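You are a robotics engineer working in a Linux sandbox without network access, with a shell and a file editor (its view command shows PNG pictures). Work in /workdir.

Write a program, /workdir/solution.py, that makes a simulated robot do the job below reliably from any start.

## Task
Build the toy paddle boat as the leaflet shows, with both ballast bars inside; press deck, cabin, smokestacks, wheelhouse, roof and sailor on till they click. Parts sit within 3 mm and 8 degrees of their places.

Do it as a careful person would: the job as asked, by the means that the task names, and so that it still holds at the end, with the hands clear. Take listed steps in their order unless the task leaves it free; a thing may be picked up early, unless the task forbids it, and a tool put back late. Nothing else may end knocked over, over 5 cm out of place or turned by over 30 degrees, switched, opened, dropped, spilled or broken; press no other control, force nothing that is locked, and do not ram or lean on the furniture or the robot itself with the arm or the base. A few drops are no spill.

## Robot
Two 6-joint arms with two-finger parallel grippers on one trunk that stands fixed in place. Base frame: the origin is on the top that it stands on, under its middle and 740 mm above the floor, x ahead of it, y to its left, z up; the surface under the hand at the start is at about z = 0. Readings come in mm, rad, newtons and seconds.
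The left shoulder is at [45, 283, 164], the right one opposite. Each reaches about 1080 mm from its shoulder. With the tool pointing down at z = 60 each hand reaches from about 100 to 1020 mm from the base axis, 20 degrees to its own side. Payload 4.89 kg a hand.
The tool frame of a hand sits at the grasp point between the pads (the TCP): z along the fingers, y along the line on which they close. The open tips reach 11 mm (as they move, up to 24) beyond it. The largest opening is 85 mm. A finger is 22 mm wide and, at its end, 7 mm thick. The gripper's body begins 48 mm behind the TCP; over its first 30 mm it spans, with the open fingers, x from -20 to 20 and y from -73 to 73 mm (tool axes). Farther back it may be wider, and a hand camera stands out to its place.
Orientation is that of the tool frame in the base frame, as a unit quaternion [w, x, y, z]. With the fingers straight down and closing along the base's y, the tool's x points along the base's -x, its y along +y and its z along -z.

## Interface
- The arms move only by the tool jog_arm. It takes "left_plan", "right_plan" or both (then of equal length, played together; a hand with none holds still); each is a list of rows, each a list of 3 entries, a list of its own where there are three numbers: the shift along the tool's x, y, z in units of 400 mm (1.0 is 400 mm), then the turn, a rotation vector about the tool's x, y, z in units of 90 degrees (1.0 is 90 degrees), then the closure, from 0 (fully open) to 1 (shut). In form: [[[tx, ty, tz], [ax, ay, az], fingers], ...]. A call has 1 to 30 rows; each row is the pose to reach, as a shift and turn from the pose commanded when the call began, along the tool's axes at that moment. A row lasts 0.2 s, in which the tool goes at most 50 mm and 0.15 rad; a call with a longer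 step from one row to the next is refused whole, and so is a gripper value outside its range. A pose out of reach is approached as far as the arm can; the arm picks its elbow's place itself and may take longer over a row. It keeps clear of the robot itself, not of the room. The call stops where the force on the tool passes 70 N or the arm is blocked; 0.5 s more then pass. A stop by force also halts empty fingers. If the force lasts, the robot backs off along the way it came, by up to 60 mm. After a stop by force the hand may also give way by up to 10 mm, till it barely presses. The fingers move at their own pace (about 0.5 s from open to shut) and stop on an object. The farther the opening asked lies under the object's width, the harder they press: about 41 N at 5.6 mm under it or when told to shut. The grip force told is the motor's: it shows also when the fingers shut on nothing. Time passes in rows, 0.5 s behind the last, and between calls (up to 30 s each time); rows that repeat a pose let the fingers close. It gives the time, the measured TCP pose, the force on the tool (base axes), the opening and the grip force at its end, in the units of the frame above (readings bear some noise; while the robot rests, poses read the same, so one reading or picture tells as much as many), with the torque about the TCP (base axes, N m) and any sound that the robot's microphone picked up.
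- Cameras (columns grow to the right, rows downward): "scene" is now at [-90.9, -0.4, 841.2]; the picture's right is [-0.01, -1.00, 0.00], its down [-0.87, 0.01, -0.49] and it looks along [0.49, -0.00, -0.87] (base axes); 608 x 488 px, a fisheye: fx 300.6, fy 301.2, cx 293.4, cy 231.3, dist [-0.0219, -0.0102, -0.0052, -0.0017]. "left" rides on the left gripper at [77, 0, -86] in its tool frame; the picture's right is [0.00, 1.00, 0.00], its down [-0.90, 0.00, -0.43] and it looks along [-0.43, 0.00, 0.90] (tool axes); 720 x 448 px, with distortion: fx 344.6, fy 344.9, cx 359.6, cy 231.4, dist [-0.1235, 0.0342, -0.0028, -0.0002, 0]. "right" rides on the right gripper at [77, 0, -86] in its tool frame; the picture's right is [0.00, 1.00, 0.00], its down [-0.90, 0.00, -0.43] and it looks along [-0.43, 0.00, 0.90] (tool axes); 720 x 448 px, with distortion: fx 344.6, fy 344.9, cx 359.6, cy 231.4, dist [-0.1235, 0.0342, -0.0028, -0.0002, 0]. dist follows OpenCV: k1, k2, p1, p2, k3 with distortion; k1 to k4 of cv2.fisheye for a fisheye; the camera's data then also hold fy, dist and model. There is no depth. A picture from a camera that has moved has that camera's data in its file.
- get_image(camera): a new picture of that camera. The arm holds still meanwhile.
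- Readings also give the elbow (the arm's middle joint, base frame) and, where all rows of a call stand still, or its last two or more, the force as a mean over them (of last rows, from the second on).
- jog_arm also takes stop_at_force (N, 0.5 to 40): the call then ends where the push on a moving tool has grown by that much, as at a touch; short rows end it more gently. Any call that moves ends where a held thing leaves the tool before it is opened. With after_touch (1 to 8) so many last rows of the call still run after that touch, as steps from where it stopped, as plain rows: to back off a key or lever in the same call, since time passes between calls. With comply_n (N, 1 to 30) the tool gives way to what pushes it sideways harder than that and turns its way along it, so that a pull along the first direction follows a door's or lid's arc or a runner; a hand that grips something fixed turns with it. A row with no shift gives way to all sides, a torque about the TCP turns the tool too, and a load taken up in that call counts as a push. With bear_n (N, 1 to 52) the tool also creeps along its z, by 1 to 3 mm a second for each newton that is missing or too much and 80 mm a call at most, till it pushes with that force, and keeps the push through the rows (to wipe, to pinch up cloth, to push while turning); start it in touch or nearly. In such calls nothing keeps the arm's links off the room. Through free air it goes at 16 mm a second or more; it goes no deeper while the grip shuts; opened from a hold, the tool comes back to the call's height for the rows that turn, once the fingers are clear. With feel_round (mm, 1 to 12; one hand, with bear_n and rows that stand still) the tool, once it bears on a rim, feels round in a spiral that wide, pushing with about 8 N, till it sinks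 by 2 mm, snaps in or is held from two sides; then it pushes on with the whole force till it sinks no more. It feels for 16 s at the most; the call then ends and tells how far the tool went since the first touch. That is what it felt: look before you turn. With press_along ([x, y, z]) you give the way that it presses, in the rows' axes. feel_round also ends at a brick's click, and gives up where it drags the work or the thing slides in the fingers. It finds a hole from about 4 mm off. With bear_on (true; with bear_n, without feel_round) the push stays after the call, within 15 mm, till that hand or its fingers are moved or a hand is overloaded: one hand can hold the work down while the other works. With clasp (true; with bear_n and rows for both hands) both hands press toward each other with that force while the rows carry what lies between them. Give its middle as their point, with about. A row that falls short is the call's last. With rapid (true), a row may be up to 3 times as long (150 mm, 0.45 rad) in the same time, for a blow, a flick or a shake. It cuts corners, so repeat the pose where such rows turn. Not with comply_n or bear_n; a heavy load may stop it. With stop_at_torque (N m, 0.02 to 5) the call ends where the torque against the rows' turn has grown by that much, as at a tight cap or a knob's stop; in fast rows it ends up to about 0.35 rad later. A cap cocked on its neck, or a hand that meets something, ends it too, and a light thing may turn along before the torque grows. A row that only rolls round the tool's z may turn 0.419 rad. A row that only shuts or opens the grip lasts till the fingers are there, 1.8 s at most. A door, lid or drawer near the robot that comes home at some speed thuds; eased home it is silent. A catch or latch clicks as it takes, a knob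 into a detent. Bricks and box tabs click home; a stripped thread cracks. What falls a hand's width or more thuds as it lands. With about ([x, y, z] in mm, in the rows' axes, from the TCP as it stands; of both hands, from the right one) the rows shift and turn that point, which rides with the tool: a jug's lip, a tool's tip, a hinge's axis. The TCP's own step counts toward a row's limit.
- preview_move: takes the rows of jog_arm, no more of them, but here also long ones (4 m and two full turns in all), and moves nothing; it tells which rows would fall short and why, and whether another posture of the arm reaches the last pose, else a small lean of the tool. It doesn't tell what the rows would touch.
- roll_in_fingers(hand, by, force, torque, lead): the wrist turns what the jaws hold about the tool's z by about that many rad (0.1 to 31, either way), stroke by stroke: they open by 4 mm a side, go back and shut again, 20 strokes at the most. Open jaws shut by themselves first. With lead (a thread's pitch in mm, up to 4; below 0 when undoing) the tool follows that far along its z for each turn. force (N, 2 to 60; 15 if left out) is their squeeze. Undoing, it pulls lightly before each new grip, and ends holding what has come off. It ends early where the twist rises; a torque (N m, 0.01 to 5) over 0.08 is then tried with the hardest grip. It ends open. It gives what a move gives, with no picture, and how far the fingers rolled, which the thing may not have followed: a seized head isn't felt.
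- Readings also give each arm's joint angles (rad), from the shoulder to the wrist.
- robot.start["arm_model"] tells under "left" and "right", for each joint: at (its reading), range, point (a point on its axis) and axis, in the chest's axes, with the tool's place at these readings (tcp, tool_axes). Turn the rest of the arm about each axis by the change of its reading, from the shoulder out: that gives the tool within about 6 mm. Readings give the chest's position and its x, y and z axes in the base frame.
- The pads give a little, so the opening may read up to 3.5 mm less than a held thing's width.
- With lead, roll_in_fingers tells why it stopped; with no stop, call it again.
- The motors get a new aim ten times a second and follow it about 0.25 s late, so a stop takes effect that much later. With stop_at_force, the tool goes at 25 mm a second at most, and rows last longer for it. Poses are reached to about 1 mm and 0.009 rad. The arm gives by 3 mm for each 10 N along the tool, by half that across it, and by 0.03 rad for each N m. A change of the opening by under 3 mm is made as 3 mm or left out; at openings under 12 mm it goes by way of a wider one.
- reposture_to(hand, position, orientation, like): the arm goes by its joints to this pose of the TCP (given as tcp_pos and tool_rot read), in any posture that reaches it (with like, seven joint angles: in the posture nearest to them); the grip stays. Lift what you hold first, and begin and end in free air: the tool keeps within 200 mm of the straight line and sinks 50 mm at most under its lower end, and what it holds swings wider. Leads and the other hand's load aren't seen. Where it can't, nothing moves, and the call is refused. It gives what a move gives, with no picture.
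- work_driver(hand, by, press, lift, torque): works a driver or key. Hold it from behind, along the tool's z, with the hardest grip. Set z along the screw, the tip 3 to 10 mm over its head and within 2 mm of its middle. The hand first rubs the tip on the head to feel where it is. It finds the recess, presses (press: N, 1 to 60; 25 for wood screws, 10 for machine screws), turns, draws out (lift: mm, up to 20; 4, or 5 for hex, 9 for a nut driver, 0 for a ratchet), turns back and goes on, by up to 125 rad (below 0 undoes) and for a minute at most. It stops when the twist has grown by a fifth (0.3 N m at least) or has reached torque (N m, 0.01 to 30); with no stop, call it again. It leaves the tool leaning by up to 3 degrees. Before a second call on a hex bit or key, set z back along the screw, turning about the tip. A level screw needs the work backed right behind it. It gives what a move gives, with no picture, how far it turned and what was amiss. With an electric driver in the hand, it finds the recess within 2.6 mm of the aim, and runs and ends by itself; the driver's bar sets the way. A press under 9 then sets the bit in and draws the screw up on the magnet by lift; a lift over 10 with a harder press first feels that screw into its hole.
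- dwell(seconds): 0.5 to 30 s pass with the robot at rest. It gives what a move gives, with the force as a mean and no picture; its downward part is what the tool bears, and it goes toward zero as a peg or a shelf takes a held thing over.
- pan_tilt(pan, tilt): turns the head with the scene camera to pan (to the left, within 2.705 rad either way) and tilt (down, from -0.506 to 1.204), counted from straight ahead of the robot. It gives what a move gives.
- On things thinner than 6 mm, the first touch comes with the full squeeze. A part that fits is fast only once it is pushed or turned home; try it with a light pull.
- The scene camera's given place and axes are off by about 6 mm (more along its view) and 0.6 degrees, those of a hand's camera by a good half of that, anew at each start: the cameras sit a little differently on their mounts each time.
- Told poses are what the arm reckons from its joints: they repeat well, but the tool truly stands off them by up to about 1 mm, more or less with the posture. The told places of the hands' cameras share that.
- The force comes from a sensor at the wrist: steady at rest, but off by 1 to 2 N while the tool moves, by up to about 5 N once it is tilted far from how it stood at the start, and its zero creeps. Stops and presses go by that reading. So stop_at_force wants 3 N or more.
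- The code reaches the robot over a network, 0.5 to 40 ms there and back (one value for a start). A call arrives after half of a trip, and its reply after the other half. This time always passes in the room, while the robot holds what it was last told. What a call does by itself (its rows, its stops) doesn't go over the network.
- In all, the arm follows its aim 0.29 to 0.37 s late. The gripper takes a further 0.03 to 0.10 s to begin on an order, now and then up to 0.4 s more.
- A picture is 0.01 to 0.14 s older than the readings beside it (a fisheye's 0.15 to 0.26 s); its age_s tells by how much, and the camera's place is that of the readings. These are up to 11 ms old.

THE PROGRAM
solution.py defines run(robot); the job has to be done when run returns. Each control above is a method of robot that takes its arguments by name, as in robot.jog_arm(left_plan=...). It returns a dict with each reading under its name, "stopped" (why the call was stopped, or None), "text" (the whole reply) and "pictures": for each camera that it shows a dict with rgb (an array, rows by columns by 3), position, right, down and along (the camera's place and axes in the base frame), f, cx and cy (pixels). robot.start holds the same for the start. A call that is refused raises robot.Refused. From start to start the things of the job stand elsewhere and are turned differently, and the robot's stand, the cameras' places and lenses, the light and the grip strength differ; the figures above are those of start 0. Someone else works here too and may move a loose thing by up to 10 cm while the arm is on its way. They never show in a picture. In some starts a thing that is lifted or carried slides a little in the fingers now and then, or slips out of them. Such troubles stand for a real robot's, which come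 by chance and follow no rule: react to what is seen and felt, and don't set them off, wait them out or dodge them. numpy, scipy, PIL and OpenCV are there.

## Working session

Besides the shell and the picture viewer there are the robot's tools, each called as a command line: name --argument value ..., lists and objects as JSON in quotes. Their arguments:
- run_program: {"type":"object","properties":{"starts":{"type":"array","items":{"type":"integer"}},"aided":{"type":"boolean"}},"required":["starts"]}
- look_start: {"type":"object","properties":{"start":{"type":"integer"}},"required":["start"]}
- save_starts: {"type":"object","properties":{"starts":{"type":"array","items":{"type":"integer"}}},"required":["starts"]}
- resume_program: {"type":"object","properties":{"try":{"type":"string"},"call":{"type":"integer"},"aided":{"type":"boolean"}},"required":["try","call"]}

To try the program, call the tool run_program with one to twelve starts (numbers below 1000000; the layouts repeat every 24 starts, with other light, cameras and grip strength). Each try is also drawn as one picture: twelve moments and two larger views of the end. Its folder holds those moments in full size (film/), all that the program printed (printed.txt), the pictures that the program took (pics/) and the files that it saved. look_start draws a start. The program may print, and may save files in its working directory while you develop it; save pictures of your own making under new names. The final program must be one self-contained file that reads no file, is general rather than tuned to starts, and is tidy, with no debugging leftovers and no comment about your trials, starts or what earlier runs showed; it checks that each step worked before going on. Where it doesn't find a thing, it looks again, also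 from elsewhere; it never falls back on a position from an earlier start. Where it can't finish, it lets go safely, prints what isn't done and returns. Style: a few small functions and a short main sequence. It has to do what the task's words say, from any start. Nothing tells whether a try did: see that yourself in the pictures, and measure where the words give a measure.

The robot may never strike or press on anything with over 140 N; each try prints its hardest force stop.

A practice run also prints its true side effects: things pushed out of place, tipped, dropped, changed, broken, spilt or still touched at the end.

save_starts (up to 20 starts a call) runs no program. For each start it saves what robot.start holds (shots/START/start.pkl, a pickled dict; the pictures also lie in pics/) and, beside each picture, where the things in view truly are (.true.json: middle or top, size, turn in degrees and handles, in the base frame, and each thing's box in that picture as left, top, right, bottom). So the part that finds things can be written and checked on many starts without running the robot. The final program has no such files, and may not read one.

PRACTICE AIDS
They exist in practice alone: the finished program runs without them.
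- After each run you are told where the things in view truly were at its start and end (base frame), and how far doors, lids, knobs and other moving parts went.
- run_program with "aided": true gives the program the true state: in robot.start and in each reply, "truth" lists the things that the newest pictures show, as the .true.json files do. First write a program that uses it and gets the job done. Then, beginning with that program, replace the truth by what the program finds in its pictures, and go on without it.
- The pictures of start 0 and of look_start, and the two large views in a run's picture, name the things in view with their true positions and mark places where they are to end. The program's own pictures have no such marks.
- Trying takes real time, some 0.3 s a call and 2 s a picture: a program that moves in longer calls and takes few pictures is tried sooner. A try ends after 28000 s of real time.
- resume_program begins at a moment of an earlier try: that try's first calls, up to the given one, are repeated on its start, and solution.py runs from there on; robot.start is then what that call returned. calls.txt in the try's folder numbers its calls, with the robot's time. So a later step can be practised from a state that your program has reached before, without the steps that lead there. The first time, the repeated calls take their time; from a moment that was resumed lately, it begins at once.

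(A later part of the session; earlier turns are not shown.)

run_program --starts '[120,121,122,123,124,125,126,127,128,129,130,131]'

```text
start 120: the program ran to its end; ended at 1195 s after 553 calls; force stops 0; side effects: none; picture: runs/037_start120/film.png
truly, at the start (base frame, mm): steel ballast bar middle [642.0, -125.0, 16.0], turned -140.0 degrees; steel ballast bar middle [648.0, -190.0, 16.0], turned 100.0 degrees; paddle wheel middle [660.0, -380.0, 28.0], turned 90.0 degrees; toy life ring middle [584.0, -280.0, 14.0], turned -169.0 degrees; boat mast middle [685.0, -65.0, 42.0], turned 90.0 degrees; boat deck middle [515.0, -329.0, 22.0], turned 90.0 degrees; boat cabin middle [753.0, 166.0, 25.0], turned -147.0 degrees; boat smokestack middle [732.0, -139.0, 17.0], turned 54.0 degrees; boat smokestack middle [493.0, 179.0, 17.0], turned 46.0 degrees; boat wheelhouse middle [569.0, 69.0, 25.0], turned -178.0 degrees; wheelhouse roof middle [642.0, 189.0, 14.0], turned -168.0 degrees; toy sailor middle [640.0, -56.0, 17.0], turned -103.0 degrees; paddle boat work board middle [600.0, -110.0, 13.0], turned 90.0 degrees; paddle boat hull middle [560.0, -89.0, 25.0], turned 90.0 degrees; paddle boat leaflet middle [297.0, -71.0, 133.0], turned 82.0 degrees
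truly, at the end (base frame, mm): paddle wheel middle [561.0, -190.0, 33.0], turned 90.0 degrees; toy life ring middle [561.0, -39.0, 50.0], turned 175.0 degrees; boat deck middle [561.0, -67.0, 49.0], turned 90.0 degrees; boat cabin middle [561.0, -94.0, 63.0], turned 90.0 degrees; boat smokestack middle [549.0, -116.0, 93.0], turned -124.0 degrees; boat smokestack middle [572.0, -116.0, 93.0], turned 62.0 degrees; boat wheelhouse middle [561.0, -75.0, 89.0], turned 179.0 degrees; wheelhouse roof middle [561.0, -75.0, 103.0], turned 180.0 degrees; toy sailor middle [561.0, -145.0, 64.0], turned -78.0 degrees
Setback: the ballast bar slipped out of the fingers.

start 121: the program ran to its end; ended at 1211 s after 542 calls; force stops 0; side effects: none; picture: runs/037_start121/film.png
truly, at the start (base frame, mm): steel ballast bar middle [657.0, -278.0, 16.0], turned 17.0 degrees; steel ballast bar middle [644.0, -234.0, 16.0], turned 26.0 degrees; paddle wheel middle [660.0, -380.0, 28.0], turned 90.0 degrees; toy life ring middle [657.0, -151.0, 14.0], turned 104.0 degrees; boat mast middle [685.0, -65.0, 42.0], turned 90.0 degrees; boat deck middle [564.0, -411.0, 22.0], turned -91.0 degrees; boat cabin middle [514.0, 216.0, 27.0], turned -12.0 degrees; boat smokestack middle [745.0, 54.0, 15.0], turned 5.0 degrees; boat smokestack middle [579.0, 192.0, 17.0], turned -123.0 degrees; boat wheelhouse middle [643.0, 93.0, 25.0], turned 69.0 degrees; wheelhouse roof middle [724.0, 203.0, 14.0], turned -7.0 degrees; toy sailor middle [729.0, 90.0, 18.0], turned -163.0 degrees; paddle boat hull middle [560.0, -89.0, 25.0], turned 90.0 degrees; paddle boat work board middle [600.0, -110.0, 13.0], turned 90.0 degrees; paddle boat leaflet middle [293.0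, -22.0, 133.0], turned 81.0 degrees
truly, at the end (base frame, mm): paddle wheel middle [561.0, -189.0, 33.0], turned 90.0 degrees; toy life ring middle [560.0, -37.0, 50.0], turned -26.0 degrees; boat mast middle [561.0, -7.0, 78.0], turned 108.0 degrees; boat deck middle [561.0, -66.0, 49.0], turned 90.0 degrees; boat cabin middle [561.0, -93.0, 63.0], turned 90.0 degrees; boat smokestack middle [572.0, -115.0, 93.0], turned -50.0 degrees; boat smokestack middle [549.0, -115.0, 93.0], turned -110.0 degrees; boat wheelhouse middle [561.0, -74.0, 89.0], turned 1.0 degrees; wheelhouse roof middle [561.0, -74.0, 103.0], turned -90.0 degrees; toy sailor middle [561.0, -144.0, 64.0], turned -101.0 degrees
Setback: the fingers did not get the roof.
Setback: the life ring slipped out of the fingers.

start 122: the program ran to its end; ended at 1104 s after 508 calls; force stops 0; side effects: none; picture: runs/037_start122/film.png
truly, at the start (base frame, mm): steel ballast bar middle [235.0, -88.0, 16.0], turned 23.0 degrees; steel ballast bar middle [281.0, -121.0, 16.0], turned -27.0 degrees; paddle wheel middle [198.0, -170.0, 28.0], turned 45.0 degrees; toy life ring middle [378.0, -30.0, 14.0], turned -74.0 degrees; boat mast middle [438.0, 35.0, 42.0], turned 45.0 degrees; boat deck middle [132.0, -31.0, 22.0], turned 45.0 degrees; boat cabin middle [595.0, 339.0, 23.0], turned -16.0 degrees; boat smokestack middle [479.0, 211.0, 17.0], turned 113.0 degrees; boat smokestack middle [532.0, 273.0, 17.0], turned -2.0 degrees; boat wheelhouse middle [512.0, 175.0, 25.0], turned -154.0 degrees; wheelhouse roof middle [465.0, 354.0, 14.0], turned -134.0 degrees; toy sailor middle [519.0, 56.0, 17.0], turned 150.0 degrees; paddle boat leaflet middle [154.0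, 242.0, 133.0], turned 48.0 degrees; paddle boat hull middle [333.0, 107.0, 25.0], turned 45.0 degrees; paddle boat work board middle [346.0, 64.0, 13.0], turned 45.0 degrees
truly, at the end (base frame, mm): steel ballast bar middle [357.0, 130.0, 20.0], turned 45.0 degrees; steel ballast bar middle [315.0, 87.0, 20.0], turned 45.0 degrees; paddle wheel middle [264.0, 37.0, 33.0], turned 45.0 degrees; boat mast middle [392.0, 166.0, 78.0], turned 60.0 degrees; boat deck middle [351.0, 124.0, 49.0], turned 45.0 degrees; boat cabin middle [332.0, 105.0, 63.0], turned 45.0 degrees; boat smokestack middle [308.0, 97.0, 93.0], turned 85.0 degrees; boat smokestack middle [324.0, 81.0, 93.0], turned -32.0 degrees; boat wheelhouse middle [345.0, 118.0, 89.0], turned -135.0 degrees; wheelhouse roof middle [345.0, 118.0, 103.0], turned 137.0 degrees; toy sailor middle [296.0, 69.0, 64.0], turned -146.0 degrees
Setback: the fingers did not get the smokestack.

start 123: the program ran to its end; ended at 1160 s after 543 calls; force stops 0; side effects: none; picture: runs/037_start123/film.png
truly, at the start (base frame, mm): steel ballast bar middle [640.0, -262.0, 16.0], turned 168.0 degrees; steel ballast bar middle [627.0, -297.0, 16.0], turned 7.0 degrees; paddle wheel middle [660.0, -380.0, 28.0], turned 90.0 degrees; toy life ring middle [646.0, -149.0, 14.0], turned 36.0 degrees; boat mast middle [685.0, -65.0, 42.0], turned 90.0 degrees; boat deck middle [515.0, -329.0, 22.0], turned 90.0 degrees; boat cabin middle [575.0, 214.0, 27.0], turned -177.0 degrees; boat smokestack middle [709.0, -119.0, 17.0], turned 164.0 degrees; boat smokestack middle [688.0, 180.0, 17.0], turned -78.0 degrees; boat wheelhouse middle [664.0, 51.0, 25.0], turned -84.0 degrees;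 wheelhouse roof middle [747.0, 208.0, 12.0], turned 162.0 degrees; toy sailor middle [757.0, -51.0, 12.0], turned -61.0 degrees; paddle boat leaflet middle [324.0, -112.0, 133.0], turned 87.0 degrees; paddle boat hull middle [560.0, -89.0, 25.0], turned 90.0 degrees; paddle boat work board middle [600.0, -110.0, 13.0], turned 90.0 degrees
truly, at the end (base frame, mm): paddle wheel middle [561.0, -189.0, 33.0], turned 90.0 degrees; toy life ring middle [561.0, -36.0, 50.0], turned 60.0 degrees; boat mast middle [561.0, -7.0, 78.0], turned 66.0 degrees; boat deck middle [561.0, -66.0, 49.0], turned 90.0 degrees; boat cabin middle [561.0, -93.0, 63.0], turned 90.0 degrees; boat smokestack middle [549.0, -115.0, 93.0], turned 108.0 degrees; boat smokestack middle [572.0, -115.0, 93.0], turned -56.0 degrees; boat wheelhouse middle [561.0, -74.0, 89.0], turned -90.0 degrees; wheelhouse roof middle [561.0, -74.0, 103.0], turned 90.0 degrees; toy sailor middle [561.0, -144.0, 64.0], turned -72.0 degrees

start 124: the program ran to its end; ended at 1116 s after 523 calls; force stops 0; side effects: none; picture: runs/037_start124/film.png
truly, at the start (base frame, mm): steel ballast bar middle [345.0, -61.0, 16.0], turned 178.0 degrees; steel ballast bar middle [259.0, -150.0, 16.0], turned -26.0 degrees; paddle wheel middle [198.0, -241.0, 28.0], turned 45.0 degrees; toy life ring middle [303.0, -113.0, 14.0], turned -119.0 degrees; boat mast middle [438.0, -35.0, 42.0], turned 45.0 degrees; boat deck middle [132.0, -102.0, 22.0], turned 45.0 degrees; boat cabin middle [624.0, 168.0, 27.0], turned -100.0 degrees; boat smokestack middle [450.0, 5.0, 17.0], turned 100.0 degrees; boat smokestack middle [717.0, 97.0, 8.0], turned 1.0 degrees; boat wheelhouse middle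 [598.0, 24.0, 21.0], turned -120.0 degrees; wheelhouse roof middle [534.0, 292.0, 12.0], turned 164.0 degrees; toy sailor middle [499.0, -40.0, 17.0], turned 144.0 degrees; paddle boat hull middle [333.0, 36.0, 25.0], turned 45.0 degrees; paddle boat leaflet middle [201.0, 275.0, 133.0], turned 54.0 degrees; paddle boat work board middle [346.0, -7.0, 13.0], turned 45.0 degrees
truly, at the end (base frame, mm): steel ballast bar middle [357.0, 61.0, 20.0], turned -135.0 degrees; steel ballast bar middle [315.0, 18.0, 20.0], turned 45.0 degrees; paddle wheel middle [264.0, -33.0, 33.0], turned 45.0 degrees; boat mast middle [392.0, 96.0, 78.0], turned 63.0 degrees; boat deck middle [350.0, 54.0, 49.0], turned 45.0 degrees; boat cabin middle [331.0, 35.0, 63.0], turned 45.0 degrees; boat smokestack middle [308.0, 27.0, 93.0], turned 117.0 degrees; boat smokestack middle [324.0, 11.0, 93.0], turned -4.0 degrees; boat wheelhouse middle [345.0, 49.0, 89.0], turned -45.0 degrees; wheelhouse roof middle [345.0, 49.0, 103.0], turned 135.0 degrees; toy sailor middle [295.0, -1.0, 64.0], turned -161.0 degrees

start 125: the program ran to its end; ended at 1118 s after 512 calls; force stops 0; side effects: none; picture: runs/037_start125/film.png
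truly, at the start (base frame, mm): steel ballast bar middle [260.0, -117.0, 16.0], turned 83.0 degrees; steel ballast bar middle [228.0, -81.0, 16.0], turned 47.0 degrees; paddle wheel middle [198.0, -170.0, 28.0], turned 45.0 degrees; toy life ring middle [324.0, -78.0, 14.0], turned -136.0 degrees; boat mast middle [438.0, 35.0, 42.0], turned 45.0 degrees; boat deck middle [94.0, -79.0, 22.0], turned 55.0 degrees; boat cabin middle [604.0, 262.0, 27.0], turned -109.0 degrees; boat smokestack middle [506.0, 112.0, 17.0], turned -121.0 degrees; boat smokestack middle [523.0, 288.0, 17.0], turned 117.0 degrees; boat wheelhouse middle [575.0, 81.0, 22.0], turned -105.0 degrees; wheelhouse roof middle [579.0, 338.0, 5.0], turned -125.0 degrees; toy sailor middle [456.0, 105.0, 18.0], turned -114.0 degrees; paddle boat leaflet middle [168.0, 260.0, 133.0], turned 49.0 degrees; paddle boat hull middle [333.0, 107.0, 25.0], turned 45.0 degrees; paddle boat work board middle [346.0, 64.0, 13.0], turned 45.0 degrees
truly, at the end (base frame, mm): steel ballast bar middle [314.0, 88.0, 20.0], turned 46.0 degrees; steel ballast bar middle [355.0, 131.0, 20.0], turned 46.0 degrees; paddle wheel middle [264.0, 36.0, 33.0], turned 46.0 degrees; toy life ring middle [370.0, 145.0, 50.0], turned -165.0 degrees; boat mast middle [390.0, 166.0, 78.0], turned 51.0 degrees; boat deck middle [349.0, 124.0, 49.0], turned 46.0 degrees; boat cabin middle [331.0, 105.0, 63.0], turned 46.0 degrees; boat smokestack middle [324.0, 81.0, 93.0], turned 12.0 degrees; boat smokestack middle [307.0, 97.0, 93.0], turned 94.0 degrees; boat wheelhouse middle [344.0, 118.0, 89.0], turned -134.0 degrees; wheelhouse roof middle [344.0, 118.0, 103.0], turned -134.0 degrees; toy sailor middle [295.0, 68.0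, 64.0], turned -123.0 degrees

start 126: the program ran to its end; ended at 1136 s after 519 calls; force stops 0; side effects: none; picture: runs/037_start126/film.png
truly, at the start (base frame, mm): steel ballast bar middle [651.0, -105.0, 16.0], turned 167.0 degrees; steel ballast bar middle [640.0, -142.0, 16.0], turned 19.0 degrees; paddle wheel middle [660.0, -380.0, 28.0], turned 90.0 degrees; toy life ring middle [635.0, -277.0, 14.0], turned 42.0 degrees; boat mast middle [685.0, -65.0, 42.0], turned 90.0 degrees; boat deck middle [523.0, -374.0, 22.0], turned 87.0 degrees; boat cabin middle [505.0, 208.0, 27.0], turned -13.0 degrees; boat smokestack middle [639.0, -36.0, 17.0], turned 118.0 degrees; boat smokestack middle [632.0, 157.0, 17.0], turned -70.0 degrees; boat wheelhouse middle [733.0, -99.0, 25.0], turned 105.0 degrees; wheelhouse roof middle [766.0, 128.0, 5.0], turned 109.0 degrees; toy sailor middle [709.0, 32.0, 18.0], turned 4.0 degrees; paddle boat hull middle [560.0, -89.0, 25.0], turned 90.0 degrees; paddle boat work board middle [600.0, -110.0, 13.0], turned 90.0 degrees; paddle boat leaflet middle [273.0, -96.0, 133.0], turned 104.0 degrees
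truly, at the end (base frame, mm): paddle wheel middle [561.0, -190.0, 33.0], turned 90.0 degrees; toy life ring middle [561.0, -39.0, 50.0], turned 127.0 degrees; boat deck middle [561.0, -67.0, 49.0], turned 90.0 degrees; boat cabin middle [561.0, -94.0, 63.0], turned 90.0 degrees; boat smokestack middle [549.0, -116.0, 93.0], turned 139.0 degrees; boat smokestack middle [572.0, -116.0, 93.0], turned -139.0 degrees; boat wheelhouse middle [561.0, -75.0, 89.0], turned 90.0 degrees; wheelhouse roof middle [561.0, -75.0, 103.0], turned 180.0 degrees; toy sailor middle [561.0, -145.0, 64.0], turned -71.0 degrees

start 127: the program ran to its end; ended at 1217 s after 535 calls; force stops 0; side effects: none; picture: runs/037_start127/film.png
truly, at the start (base frame, mm): steel ballast bar middle [339.0, -63.0, 16.0], turned 61.0 degrees; steel ballast bar middle [406.0, -64.0, 16.0], turned -38.0 degrees; paddle wheel middle [198.0, -241.0, 28.0], turned 45.0 degrees; toy life ring middle [283.0, -132.0, 14.0], turned 178.0 degrees; boat mast middle [438.0, -35.0, 42.0], turned 45.0 degrees; boat deck middle [132.0, -102.0, 22.0], turned 45.0 degrees; boat cabin middle [607.0, 80.0, 27.0], turned -21.0 degrees; boat smokestack middle [521.0, 40.0, 17.0], turned 37.0 degrees; boat smokestack middle [577.0, 158.0, 17.0], turned 120.0 degrees; boat wheelhouse middle [564.0, -1.0, 22.0], turned -74.0 degrees; wheelhouse roof middle [643.0, 277.0, 5.0], turned 58.0 degrees; toy sailor middle [480.0, -52.0, 18.0], turned 91.0 degrees; paddle boat leaflet middle [213.0, 253.0, 133.0], turned 50.0 degrees; paddle boat hull middle [333.0, 36.0, 25.0], turned 45.0 degrees; paddle boat work board middle [346.0, -7.0, 13.0], turned 45.0 degrees
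truly, at the end (base frame, mm): steel ballast bar middle [314.0, 18.0, 20.0], turned 45.0 degrees; paddle wheel middle [264.0, -34.0, 33.0], turned 46.0 degrees; toy life ring middle [283.0, -131.0, 14.0], turned 178.0 degrees; boat mast middle [438.0, -35.0, 42.0], turned 45.0 degrees; boat deck middle [350.0, 54.0, 49.0], turned 45.0 degrees; boat cabin middle [331.0, 35.0, 63.0], turned 46.0 degrees; boat smokestack middle [324.0, 11.0, 93.0], turned -49.0 degrees; boat smokestack middle [787.0, 332.0, 8.0], turned -133.0 degrees; boat wheelhouse middle [564.0, -1.0, 22.0], turned -74.0 degrees; wheelhouse roof middle [643.0, 277.0, 5.0], turned 58.0 degrees; toy sailor middle [478.0, -52.0, 18.0], turned 177.0 degrees
Setback: the smokestack slipped out of the fingers.
Setback: the fingers did not get the smokestack.
Setback: the smokestack is not to be found.
Setback: the smokestack is not to be found.
Setback: the smokestack is not to be found.
Setback: the smokestack is not to be found.
Setback: the smokestack is not to be found.
Setback: the smokestack is not to be found.
Setback: the smokestack is not to be found.
Setback: the smokestack is not to be found.
Setback: the smokestack is not to be found.
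Setback: the smokestack is not to be found.
Setback: the smokestack is not to be found.
Setback: the smokestack is not to be found.
Setback: the smokestack is not to be found.
Setback: the smokestack is not to be found.
Setback: the smokestack is not to be found.
Setback: the smokestack is not to be found.
Setback: the smokestack is not to be found.
Setback: the smokestack is not to be found.
Setback: the smokestack is not to be found.
Setback: the smokestack is not to be found.
Not done: the smokestack is not in its place.
Not done: the wheelhouse is not in its place.
Not done: the roof is not in its place.
Not done: the life ring is not in its place.
Not done: the sailor is not in its place.
Not done: the mast is not in its place.

start 128: the program ran to its end; ended at 1110 s after 507 calls; force stops 0; side effects: pb stack2 on the floor; picture: runs/037_start128/film.png
truly, at the start (base frame, mm): steel ballast bar middle [266.0, -109.0, 16.0], turned -37.0 degrees; steel ballast bar middle [322.0, -102.0, 16.0], turned 178.0 degrees; paddle wheel middle [198.0, -241.0, 28.0], turned 45.0 degrees; toy life ring middle [211.0, -134.0, 14.0], turned -74.0 degrees; boat mast middle [438.0, -35.0, 42.0], turned 45.0 degrees; boat deck middle [48.0, -150.0, 22.0], turned -132.0 degrees; boat cabin middle [478.0, 282.0, 27.0], turned 128.0 degrees; boat smokestack middle [507.0, 6.0, 17.0], turned 127.0 degrees; boat smokestack middle [614.0, 17.0, 8.0], turned 82.0 degrees; boat wheelhouse middle [484.0, 138.0, 25.0], turned 45.0 degrees; wheelhouse roof middle [571.0, 140.0, 14.0], turned -19.0 degrees; toy sailor middle [477.0, 62.0, 17.0], turned 161.0 degrees; paddle boat work board middle [346.0, -7.0, 13.0], turned 45.0 degrees; paddle boat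 hull middle [333.0, 37.0, 25.0], turned 45.0 degrees; paddle boat leaflet middle [199.0, 246.0, 133.0], turned 47.0 degrees
truly, at the end (base frame, mm): steel ballast bar middle [314.0, 19.0, 20.0], turned -135.0 degrees; paddle wheel middle [264.0, -32.0, 33.0], turned 45.0 degrees; toy life ring middle [212.0, -133.0, 14.0], turned -74.0 degrees; boat mast middle [439.0, -35.0, 42.0], turned 45.0 degrees; boat deck middle [351.0, 54.0, 49.0], turned 45.0 degrees; boat cabin middle [331.0, 35.0, 63.0], turned 45.0 degrees; boat smokestack middle [324.0, 11.0, 93.0], turned -34.0 degrees; boat smokestack middle [1205.0, -301.0, -732.0], turned 118.0 degrees; boat wheelhouse middle [484.0, 138.0, 25.0], turned 45.0 degrees; wheelhouse roof middle [571.0, 140.0, 14.0], turned -19.0 degrees; toy sailor middle [477.0, 62.0, 17.0], turned 161.0 degrees
Setback: the ballast bar has been moved.
Setback: the smokestack slipped out of the fingers.
Setback: the smokestack is not to be found.
Setback: the smokestack is not to be found.
Setback: the smokestack is not to be found.
Setback: the smokestack is not to be found.
Setback: the smokestack is not to be found.
Setback: the smokestack is not to be found.
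Setback: the smokestack is not to be found.
Setback: the smokestack is not to be found.
Setback: the smokestack is not to be found.
Setback: the smokestack is not to be found.
Setback: the smokestack is not to be found.
Setback: the smokestack is not to be found.
Setback: the smokestack is not to be found.
Setback: the smokestack is not to be found.
Setback: the smokestack is not to be found.
Setback: the smokestack is not to be found.
Setback: the smokestack is not to be found.
Setback: the smokestack is not to be found.
Setback: the smokestack is not to be found.
Not done: the smokestack is not in its place.
Not done: the wheelhouse is not in its place.
Not done: the roof is not in its place.
Not done: the life ring is not in its place.
Not done: the sailor is not in its place.
Not done: the mast is not in its place.

start 129: the program ran to its end; ended at 1185 s after 534 calls; force stops 0; side effects: none; picture: runs/037_start129/film.png
truly, at the start (base frame, mm): steel ballast bar middle [222.0, -78.0, 16.0], turned -105.0 degrees; steel ballast bar middle [350.0, 37.0, 16.0], turned -137.0 degrees; paddle wheel middle [198.0, -170.0, 28.0], turned 45.0 degrees; toy life ring middle [345.0, -64.0, 14.0], turned -97.0 degrees; boat mast middle [438.0, 35.0, 42.0], turned 45.0 degrees; boat deck middle [132.0, -31.0, 22.0], turned 45.0 degrees; boat cabin middle [582.0, 289.0, 27.0], turned -25.0 degrees; boat smokestack middle [410.0, 69.0, 17.0], turned -124.0 degrees; boat smokestack middle [619.0, 175.0, 17.0], turned 75.0 degrees; boat wheelhouse middle [479.0, 106.0, 25.0], turned -36.0 degrees; wheelhouse roof middle [682.0, 215.0, 12.0], turned -12.0 degrees; toy sailor middle [510.0, 35.0, 17.0], turned 171.0 degrees; paddle boat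 leaflet middle [157.0, 240.0, 133.0], turned 44.0 degrees; paddle boat hull middle [333.0, 107.0, 25.0], turned 45.0 degrees; paddle boat work board middle [346.0, 64.0, 13.0], turned 45.0 degrees
truly, at the end (base frame, mm): steel ballast bar middle [315.0, 89.0, 20.0], turned -135.0 degrees; steel ballast bar middle [357.0, 131.0, 20.0], turned -135.0 degrees; paddle wheel middle [264.0, 38.0, 33.0], turned 45.0 degrees; toy life ring middle [371.0, 145.0, 50.0], turned -50.0 degrees; boat mast middle [392.0, 166.0, 78.0], turned 73.0 degrees; boat deck middle [350.0, 125.0, 49.0], turned 45.0 degrees; boat cabin middle [331.0, 106.0, 63.0], turned 45.0 degrees; boat smokestack middle [308.0, 98.0, 93.0], turned 94.0 degrees; boat smokestack middle [324.0, 82.0, 93.0], turned -101.0 degrees; boat wheelhouse middle [345.0, 119.0, 89.0], turned -135.0 degrees; wheelhouse roof middle [345.0, 119.0, 103.0], turned 135.0 degrees; toy sailor middle [295.0, 70.0, 64.0], turned -146.0 degrees
Setback: the fingers did not get the ballast bar.

start 130: the program ran to its end; ended at 1151 s after 530 calls; force stops 0; side effects: none; picture: runs/037_start130/film.png
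truly, at the start (base frame, mm): steel ballast bar middle [641.0, -79.0, 16.0], turned -113.0 degrees; steel ballast bar middle [619.0, -289.0, 16.0], turned 62.0 degrees; paddle wheel middle [660.0, -380.0, 28.0], turned 90.0 degrees; toy life ring middle [649.0, -228.0, 14.0], turned -59.0 degrees; boat mast middle [685.0, -65.0, 42.0], turned 90.0 degrees; boat deck middle [515.0, -329.0, 22.0], turned 90.0 degrees; boat cabin middle [519.0, 192.0, 27.0], turned -118.0 degrees; boat smokestack middle [701.0, -183.0, 17.0], turned -169.0 degrees; boat smokestack middle [738.0, 218.0, 17.0], turned 123.0 degrees; boat wheelhouse middle [699.0, 89.0, 25.0], turned -81.0 degrees; wheelhouse roof middle [737.0, 160.0, 14.0], turned -34.0 degrees; toy sailor middle [751.0, -97.0, 13.0], turned 136.0 degrees; paddle boat hull middle [560.0, -89.0, 25.0], turned 90.0 degrees; paddle boat work board middle [600.0, -110.0, 13.0], turned 90.0 degrees; paddle boat leaflet middle [303.0, -129.0, 133.0], turned 95.0 degrees
truly, at the end (base frame, mm): paddle wheel middle [561.0, -190.0, 33.0], turned 90.0 degrees; toy life ring middle [560.0, -38.0, 50.0], turned -67.0 degrees; boat mast middle [560.0, -8.0, 78.0], turned 106.0 degrees; boat deck middle [560.0, -67.0, 49.0], turned 90.0 degrees; boat cabin middle [561.0, -94.0, 63.0], turned 91.0 degrees; boat smokestack middle [572.0, -116.0, 93.0], turned 122.0 degrees; boat smokestack middle [549.0, -116.0, 93.0], turned -125.0 degrees; boat wheelhouse middle [560.0, -75.0, 89.0], turned 1.0 degrees; wheelhouse roof middle [560.0, -75.0, 103.0], turned -89.0 degrees; toy sailor middle [561.0, -145.0, 64.0], turned 98.0 degrees
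Setback: the smokestack has been moved.

start 131: the program ran to its end; ended at 1221 s after 575 calls; force stops 0; side effects: none; picture: runs/037_start131/film.png
truly, at the start (base frame, mm): steel ballast bar middle [663.0, -183.0, 16.0], turned 81.0 degrees; steel ballast bar middle [633.0, -71.0, 16.0], turned 23.0 degrees; paddle wheel middle [660.0, -380.0, 28.0], turned 90.0 degrees; toy life ring middle [622.0, -265.0, 14.0], turned -121.0 degrees; boat mast middle [685.0, -65.0, 42.0], turned 90.0 degrees; boat deck middle [515.0, -329.0, 22.0], turned 90.0 degrees; boat cabin middle [604.0, 194.0, 27.0], turned 19.0 degrees; boat smokestack middle [729.0, -123.0, 17.0], turned 149.0 degrees; boat smokestack middle [637.0, 136.0, 17.0], turned 80.0 degrees; boat wheelhouse middle [759.0, 93.0, 20.0], turned -83.0 degrees; wheelhouse roof middle [514.0, 204.0, 14.0], turned -164.0 degrees; toy sailor middle [699.0, -184.0, 18.0], turned -89.0 degrees; paddle boat hull middle [560.0, -88.0, 25.0], turned 90.0 degrees; paddle boat work board middle [600.0, -110.0, 13.0], turned 90.0 degrees; paddle boat leaflet middle [300.0, -83.0, 133.0], turned 94.0 degrees
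truly, at the end (base frame, mm): paddle wheel middle [560.0, -189.0, 33.0], turned 90.0 degrees; toy life ring middle [561.0, -37.0, 50.0], turned -154.0 degrees; boat deck middle [561.0, -66.0, 49.0], turned 90.0 degrees; boat cabin middle [561.0, -93.0, 63.0], turned 90.0 degrees; boat smokestack middle [572.0, -115.0, 93.0], turned 0.0 degrees; boat smokestack middle [549.0, -115.0, 93.0], turned -128.0 degrees; boat wheelhouse middle [561.0, -74.0, 89.0], turned -180.0 degrees; wheelhouse roof middle [561.0, -74.0, 103.0], turned -180.0 degrees; toy sailor middle [561.0, -144.0, 64.0], turned -64.0 degrees
Setback: the smokestack slipped out of the fingers.
```

```bash
cd /workdir; ls runs/037_start127 runs/037_start127/pics | head -20; ls runs/037_start127/pics | wc -l; head -c 1500 runs/037_start127/calls.txt; cat dev/mos.py; cat dev/motion.py
```

```text
runs/037_start127:
calls.txt
film
film.png
pics
printed.txt
solution.py

runs/037_start127/pics:
000_left.json
000_left.png
000_right.json
000_right.png
000_scene.json
000_scene.png
009_scene.json
009_scene.png
013_left.json
013_left.png
017_left.json
272
1 3.9 s jog_arm
2 6.5 s jog_arm
3 10.1 s jog_arm
4 13.0 s jog_arm
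5 14.0 s pan_tilt
6 15.1 s dwell
7 15.1 s get_image
8 24.4 s jog_arm
9 25.4 s dwell
10 25.4 s get_image
11 31.9 s jog_arm
12 32.9 s dwell
13 33.0 s get_image
14 40.6 s jog_arm
15 43.3 s jog_arm
16 44.3 s dwell
17 44.3 s get_image
18 46.3 s dwell
19 46.3 s get_image
20 53.9 s jog_arm
21 56.5 s jog_arm
22 57.5 s dwell
23 57.5 s get_image
24 65.3 s jog_arm
25 68.5 s jog_arm
26 75.2 s jog_arm
27 78.2 s jog_arm
28 79.2 s dwell
29 79.2 s get_image
30 86.8 s jog_arm
31 87.8 s dwell
32 87.9 s get_image
33 91.9 s jog_arm
34 92.9 s dwell
35 93.0 s get_image
36 100.6 s jog_arm
37 104.5 s jog_arm
38 105.5 s dwell
39 105.5 s get_image
40 113.7 s jog_arm
41 116.3 s jog_arm
42 117.3 s dwell
43 117.3 s get_image
44 124.4 s jog_arm
45 125.5 s dwell
46 125.5 s get_image
47 128.1 s jog_arm
48 129.1 s dwell
49 129.1 s get_image
50 134.3 s jog_arm
51 135.3 s dwell
52 135.3 s get_image
53 151.6 s jog_arm
54 152.4 s jog_arm
55 153.4 s dwell
56 153.4 s get_image
57 159.1 s jog_arm
58 160.1 s dwell
59 160.1 s get_image
60 163.2 s jog_arm
61 169.2 s jog_arm
62 170.3 s jog_arm
63 171.3 s dwell
64 171.3 s get_image
65 175.6 s jog_arm
66 177.2 s jog_arm
67 178.2 s jog_arm
68 179.5 s jog_arm
69 183.4 s jog_arm
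70 184.4 s dwell
71 184.4 s get_image
72 185.6 s jog_arm
73 190.6 s jog_arm
74 191.6 s dwell
75 191.7 s get_image
76 193.0 s jog_arm
77 195.7 s jog_arm
78 196.8 s jog_arm
79 198.8 s jog_arm
80 200.7 s jog_arm
81 201.8 s dwell
82 201.8import sys,glob
from PIL import Image,ImageDraw
# mos.py RUN:START first count [cols] [scale]: mosaic of hand pictures
run,s=sys.argv[1].split(':'); fs=sorted(glob.glob(f'/workdir/runs/{int(run):03d}_start{s}/pics/*.png'),key=lambda f:int(f.split('/')[-1].split('_')[0]))
fs=[f for f in fs if 'scene' not in f and '/000_' not in f]
idx=[int(k) for k in sys.argv[2].split(',')] if ',' in sys.argv[2] else list(range(int(sys.argv[2]),int(sys.argv[2])+int(sys.argv[3])))
cols=int(sys.argv[4]) if len(sys.argv)>4 else 3; w=1440//cols; h=w*448//720
im=Image.new('RGB',(1440,h*((len(idx)+cols-1)//cols)))
for n,k in enumerate(idx):
    if k>=len(fs): continue
    t=Image.open(fs[k]).resize((w,h),Image.LANCZOS); ImageDraw.Draw(t).text((3,3),f'{k} '+fs[k].split('/')[-1],fill=(255,0,255)); im.paste(t,(w*(n%cols),h*(n//cols)))
im.save(sys.argv[5] if len(sys.argv)>5 else '/workdir/v/a.png'); print(len(fs),'pictures')
from vision import *

# ---------------------------------------------------------------- moving an arm


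class Setback(Exception):
    """A step did not work out."""


def between(start, end, fractions):
    step = untwist(inv(start) @ end)
    return np.array([start @ twist(step * fraction) for fraction in fractions])


class Arm(Kinematics):
    def __init__(self, cell, name, side):
        start = cell.robot.start
        model = start["arm_model"][name]
        super().__init__(side, np.add(model["point"][0], start["chest position"]), np.delete(model["range"], 2, 0))
        self.cell, self.name, self.opening = cell, name, FULL_OPENING
        self.lens = inv(self.pose()) @ camera_pose(start["pictures"][name])
        self.mount, self.calibrated = np.eye(4), False
        self.load = self.grip = self.width = self.berth = None

    def read(self, key):
        return np.array(self.cell.reading[f"{self.name}_{key}"])

    def pose(self):
        return pose(self.read("tcp_pos"), Rotation.from_quat(np.roll(self.read("tool_rot"), -1)).as_matrix())

    def angles(self):
        return np.delete(self.read("joint angles"), 2)

    def boxes(self):
        """Boxes round the hand and what it holds; empty fingers may still be on their way to the opening asked."""
        if not self.load:
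            return gripper_boxes(*sorted([self.opening, self.read("grip_width")], reverse=True))
        corners = apply(self.grip, self.load.shape.corners)
        return np.concatenate([gripper_boxes(self.read("grip_width")), [[corners.min(0), corners.max(0)]]])

    def play(self, tools, **options):
        """Run through the tool poses; tells why the robot stopped, if it did."""
        for done in range(0, len(tools), 30):
            steps = [untwist(inv(self.pose()) @ tool) for tool in tools[done:done + 30]]
            rows = [[list(step[:3] / 400), list(step[3:] * 2 / np.pi), 1 - self.opening / FULL_OPENING] for step in steps]
            self.cell.order("jog_arm", **{f"{self.name}_plan": rows}, **options)
            self.follow_load()
            if self.cell.reading["stopped"]:
                break
        return self.cell.reading["stopped"]

    def follow_load(self):
        part = self.load
        if part:
            part.pose = self.pose() @ self.grip
            if self.read("grip_width") < self.width - 4.5:
                self.load, part.fallen = None, True
                raise Setback(f"the {part.name} slipped out of the fingers")

    def reach(self, tools):
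        stopped = self.play(tools)
        if stopped or norm(self.pose()[:3, 3] - tools[-1][:3, 3]) > 6:
            raise Setback(f"the {self.name} arm fell short: {stopped or 'out of reach'}")

    def line(self, goal, stride):
        step = untwist(inv(self.pose()) @ goal)
        count = int(max(norm(step[:3]) / stride, norm(step[3:]) / 0.1)) + 1
        return between(self.pose(), goal, np.arange(1, count + 1) / count)

    def move(self, goal, stride=20):
        self.reach(self.line(goal, stride))

    def feel(self, goal, stride=2, force=4):
        """Move gently toward the goal; tells whether a touch ended the move."""
        return bool(self.play(self.line(goal, stride), stop_at_force=force))

    def feel_round(self):
        """Feel for the seat in a spiral; tells whether the load sank into it."""
        return "sank" in (self.play([self.pose()] * 2, bear_n=9, feel_round=3, press_along=list(-self.pose()[2, :3])) or "")

    def set_fingers(self, opening):
        self.opening = float(np.clip(opening, 0, FULL_OPENING))
        self.play([self.pose()])

    def headroom(self, tool):
        """How far the hand and its load must rise from a pose to be above everything near them."""
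        points = Space(self.cell, self, without=[self.load]).points
        top = points[norm(points[:, :2] - tool[:2, 3]) < 130, 2].max(initial=45)
        return max(0, top + 11 - apply(tool, box_corners(self.boxes()))[:, 2].min())

    def rise(self):
        """Go straight up till clear. After a press, part of the first move only takes the push off."""
        for _ in range(3):
            if (height := self.headroom(self.pose())) > 1.5:
                self.play(self.line(shift(z=height) @ self.pose(), 10))

    def release(self, spread):
        self.load = None
        self.set_fingers(self.width + spread)
        self.rise()

    def fold(self):
        """Raise the forearm, then lean back, which takes the arm away from whatever stands on the table."""
        swivel, lean, *_, roll = self.angles()
        for lean, forearm in ((lean, max(0.9, lean + 0.5)), (-0.55, 0.75)):
            goal = np.array([swivel, lean, forearm - lean, forearm, np.pi / 2, roll])
            self.reach(self.tool(np.linspace(self.angles(), goal, int(abs(goal - self.angles()).max() / 0.05) + 2)[1:]))
        self.berth = self.pose()

    def leg(self, start, end):
        """Joint angles along a straight line between two postures."""
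        a, b = self.tool([start, end])
        count = int(max(norm(a[:3, 3] - b[:3, 3]) / 30, abs(end - start).max() / 0.08)) + 1
        while True:
            share = np.linspace(0, 1, count + 1)
            tools = a + (b - a) * share[:, None, None]
            tools[:, :3, 2] = unit(tools[:, :3, 2])
            q = self.joints(tools, roll=start[5] + (end[5] - start[5]) * share)
            if count > 150 or not abs(np.diff(q, axis=0)).sum(1).max() > 0.2 and largest_turn(self.tool(q)) < 0.13:
                return q
            count += count // 3 + 1

    def routes(self, goal):
        """Ways to the goal, the lowest and most direct first, each as the postures at its corners."""
        start = self.pose()

        def raised(tool, level):
            return self.joints(shift(z=max(0, level - tool[2, 3])) @ tool)[0]

        origin, last = self.angles(), self.joints(goal)[0]
        for level in (0, 70, 85, 100, 120, 145, 180, 230, 300, 380):
            yield [origin, raised(start, level), raised(goal, level), last]
        for _ in range(150):
            level = self.cell.random.uniform(80, 450)
            middle = (start[:3, 3] + goal[:3, 3]) / 2 + self.cell.random.normal(0, 130, 3)
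            via = self.joints(pose([*middle[:2], level]) @ DOWN, roll=(origin[5] + last[5]) / 2)[0]
            yield [origin, raised(start, min(level, 150)), via, raised(goal, min(level, 150)), last]

    def travel(self, goal):
        """Go to a pose by a way that is clear of everything known."""
        space = Space(self.cell, self, without=[self.load])
        least = min(0, np.nanmin(space.arm_gap(np.array([self.angles(), self.joints(goal)[0]]))) - 2)
        for corners in self.routes(goal):
            if np.isnan(corners).any():
                continue
            legs = [self.leg(a, b) for a, b in zip(corners, corners[1:])]
            if all(len(q) < 150 and (space.arm_gap(q) > least).all() for q in legs) and \
                    all(space.passable(self.tool(q), self.boxes()) for q in legs[1:-1]):
                for q in legs:
                    if abs(q[-1] - q[0]).max() > 0.006:
                        self.reach(self.tool(q[1:]))
                return self.move(goal) if norm(self.pose()[:3, 3] - goal[:3, 3]) > 2 else None
        raise Setback(f"the {self.name} arm has no clear way")

    def picture(self):
        self.cell.order("dwell", seconds=0.5)
        self.follow_load()
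        hand = [prism("black", rectangle(*(high - low)[:2] / 2, *(high + low)[:2] / 2), low[2], high[2], at=self.pose())
                for low, high in gripper_boxes(self.read("grip_width")) + [[-0.5], [0.5]]]
        picture = self.cell.robot.get_image(camera=self.name)["pictures"][self.name]
        view = View(picture, self.pose() @ self.lens, self.mount, Shape(*hand).triangles)
        view.balance(self.cell.board)
        return view


def largest_turn(tools):
    cosines = (np.einsum("nij,nij->n", tools[1:, :3, :3], tools[:-1, :3, :3]) - 1) / 2
    return np.arccos(np.clip(cosines, -1, 1)).max()


class Space:
    """Clearances of one arm and its hand from all that is known to stand around."""

    def __init__(self, cell, arm, without=(), above=-np.inf):
        self.cell, self.arm = cell, arm
        things = [thing for thing in cell.scenery() if thing not in (cell.leaflet, cell.stand, *without)]
        self.points = np.vstack([apply(thing.pose, thing.shape.cloud) for thing in things])
        self.tree, self.points = cKDTree(self.points[::5]), self.points[self.points[:, 2] > above]
        other = next(other for other in cell.arms if other is not arm)
        resting = other.spheres(other.joints(other.berth))[0]
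        self.fixed, self.fixed_radii = np.vstack([POLE, resting]), np.r_[POLE_RADII, other.RADII + 15]

    def arm_gap(self, q):
        """Room to spare round the arm in each posture; NaN where there is no posture."""
        gaps, known = np.full(len(q), np.nan), ~np.isnan(q).any(1)
        if known.any():
            spheres, radii, outer = self.arm.spheres(q[known]), self.arm.RADII, slice(22, 44)
            gaps[known] = np.min([
                (leaflet_gap(self.cell.leaflet.pose, spheres) - radii).min(1) - self.cell.leaflet_margin,
                sphere_gap(spheres, radii, self.fixed, self.fixed_radii),
                (self.tree.query(spheres[:, outer], distance_upper_bound=85)[0] - radii[outer]).min(1) - 10,
                (spheres[:, outer, 2] - radii[outer]).min(1) - 25,
                self.arm.self_gap(spheres) - self.cell.body_margin], 0)
        return gaps

    def floor_gap(self, tools, boxes):
        corners = box_corners(boxes) @ tools[:, :3, :3].transpose(0, 2, 1) + tools[:, None, :3, 3]
        return (corners[..., 2] - floor(self.cell.board, corners, overhang=4)).min(1)

    def hand_gap(self, tool, boxes, enough=10):
        """The hand's distance from the things on the table, up to `enough`."""
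        low, high = (apply(tool, box_corners(boxes)).min(0) - enough, apply(tool, box_corners(boxes)).max(0) + enough)
        x, y, z = self.points.T
        near = self.points[(x > low[0]) & (x < high[0]) & (y > low[1]) & (y < high[1]) & (z > low[2])]
        return box_distance(apply(inv(tool), near), boxes).min(initial=enough)

    def passable(self, tools, boxes):
        corners = box_corners(boxes) @ tools[:, :3, :3].transpose(0, 2, 1) + tools[:, None, :3, 3]
        level = 52 if all(part.pose is not None for part in self.cell.parts) else 85
        return (corners[..., 2].min() > level and leaflet_gap(self.cell.leaflet.pose, corners).min() > 8
                and all(self.hand_gap(tool, boxes) >= 10 for tool in tools))

    def strain(self, tools, way=(np.eye(4),)):
        """The cost of each tool pose for the arm, infinite if it can't also be held after each shift of `way`."""
        q = self.arm.joints(tools)
        gaps = np.min([self.arm_gap(self.arm.joints(step @ tools)) for step in way], 0)
        with np.errstate(invalid="ignore"):
            cost = (10 * ramp(gaps, 30, 0) + 10 * ramp(self.arm.room(q), 0.3, 0) + abs(q - self.arm.angles()).max(1)
                    + self.cell.random.uniform(0, 1e-3 + self.cell.restlessness, len(q)))
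            return np.where(gaps > 0, cost, np.inf)


def box_corners(boxes):
    return boxes[:, list(itertools.product((0, 1), repeat=3)), [0, 1, 2]].reshape(-1, 3)
```

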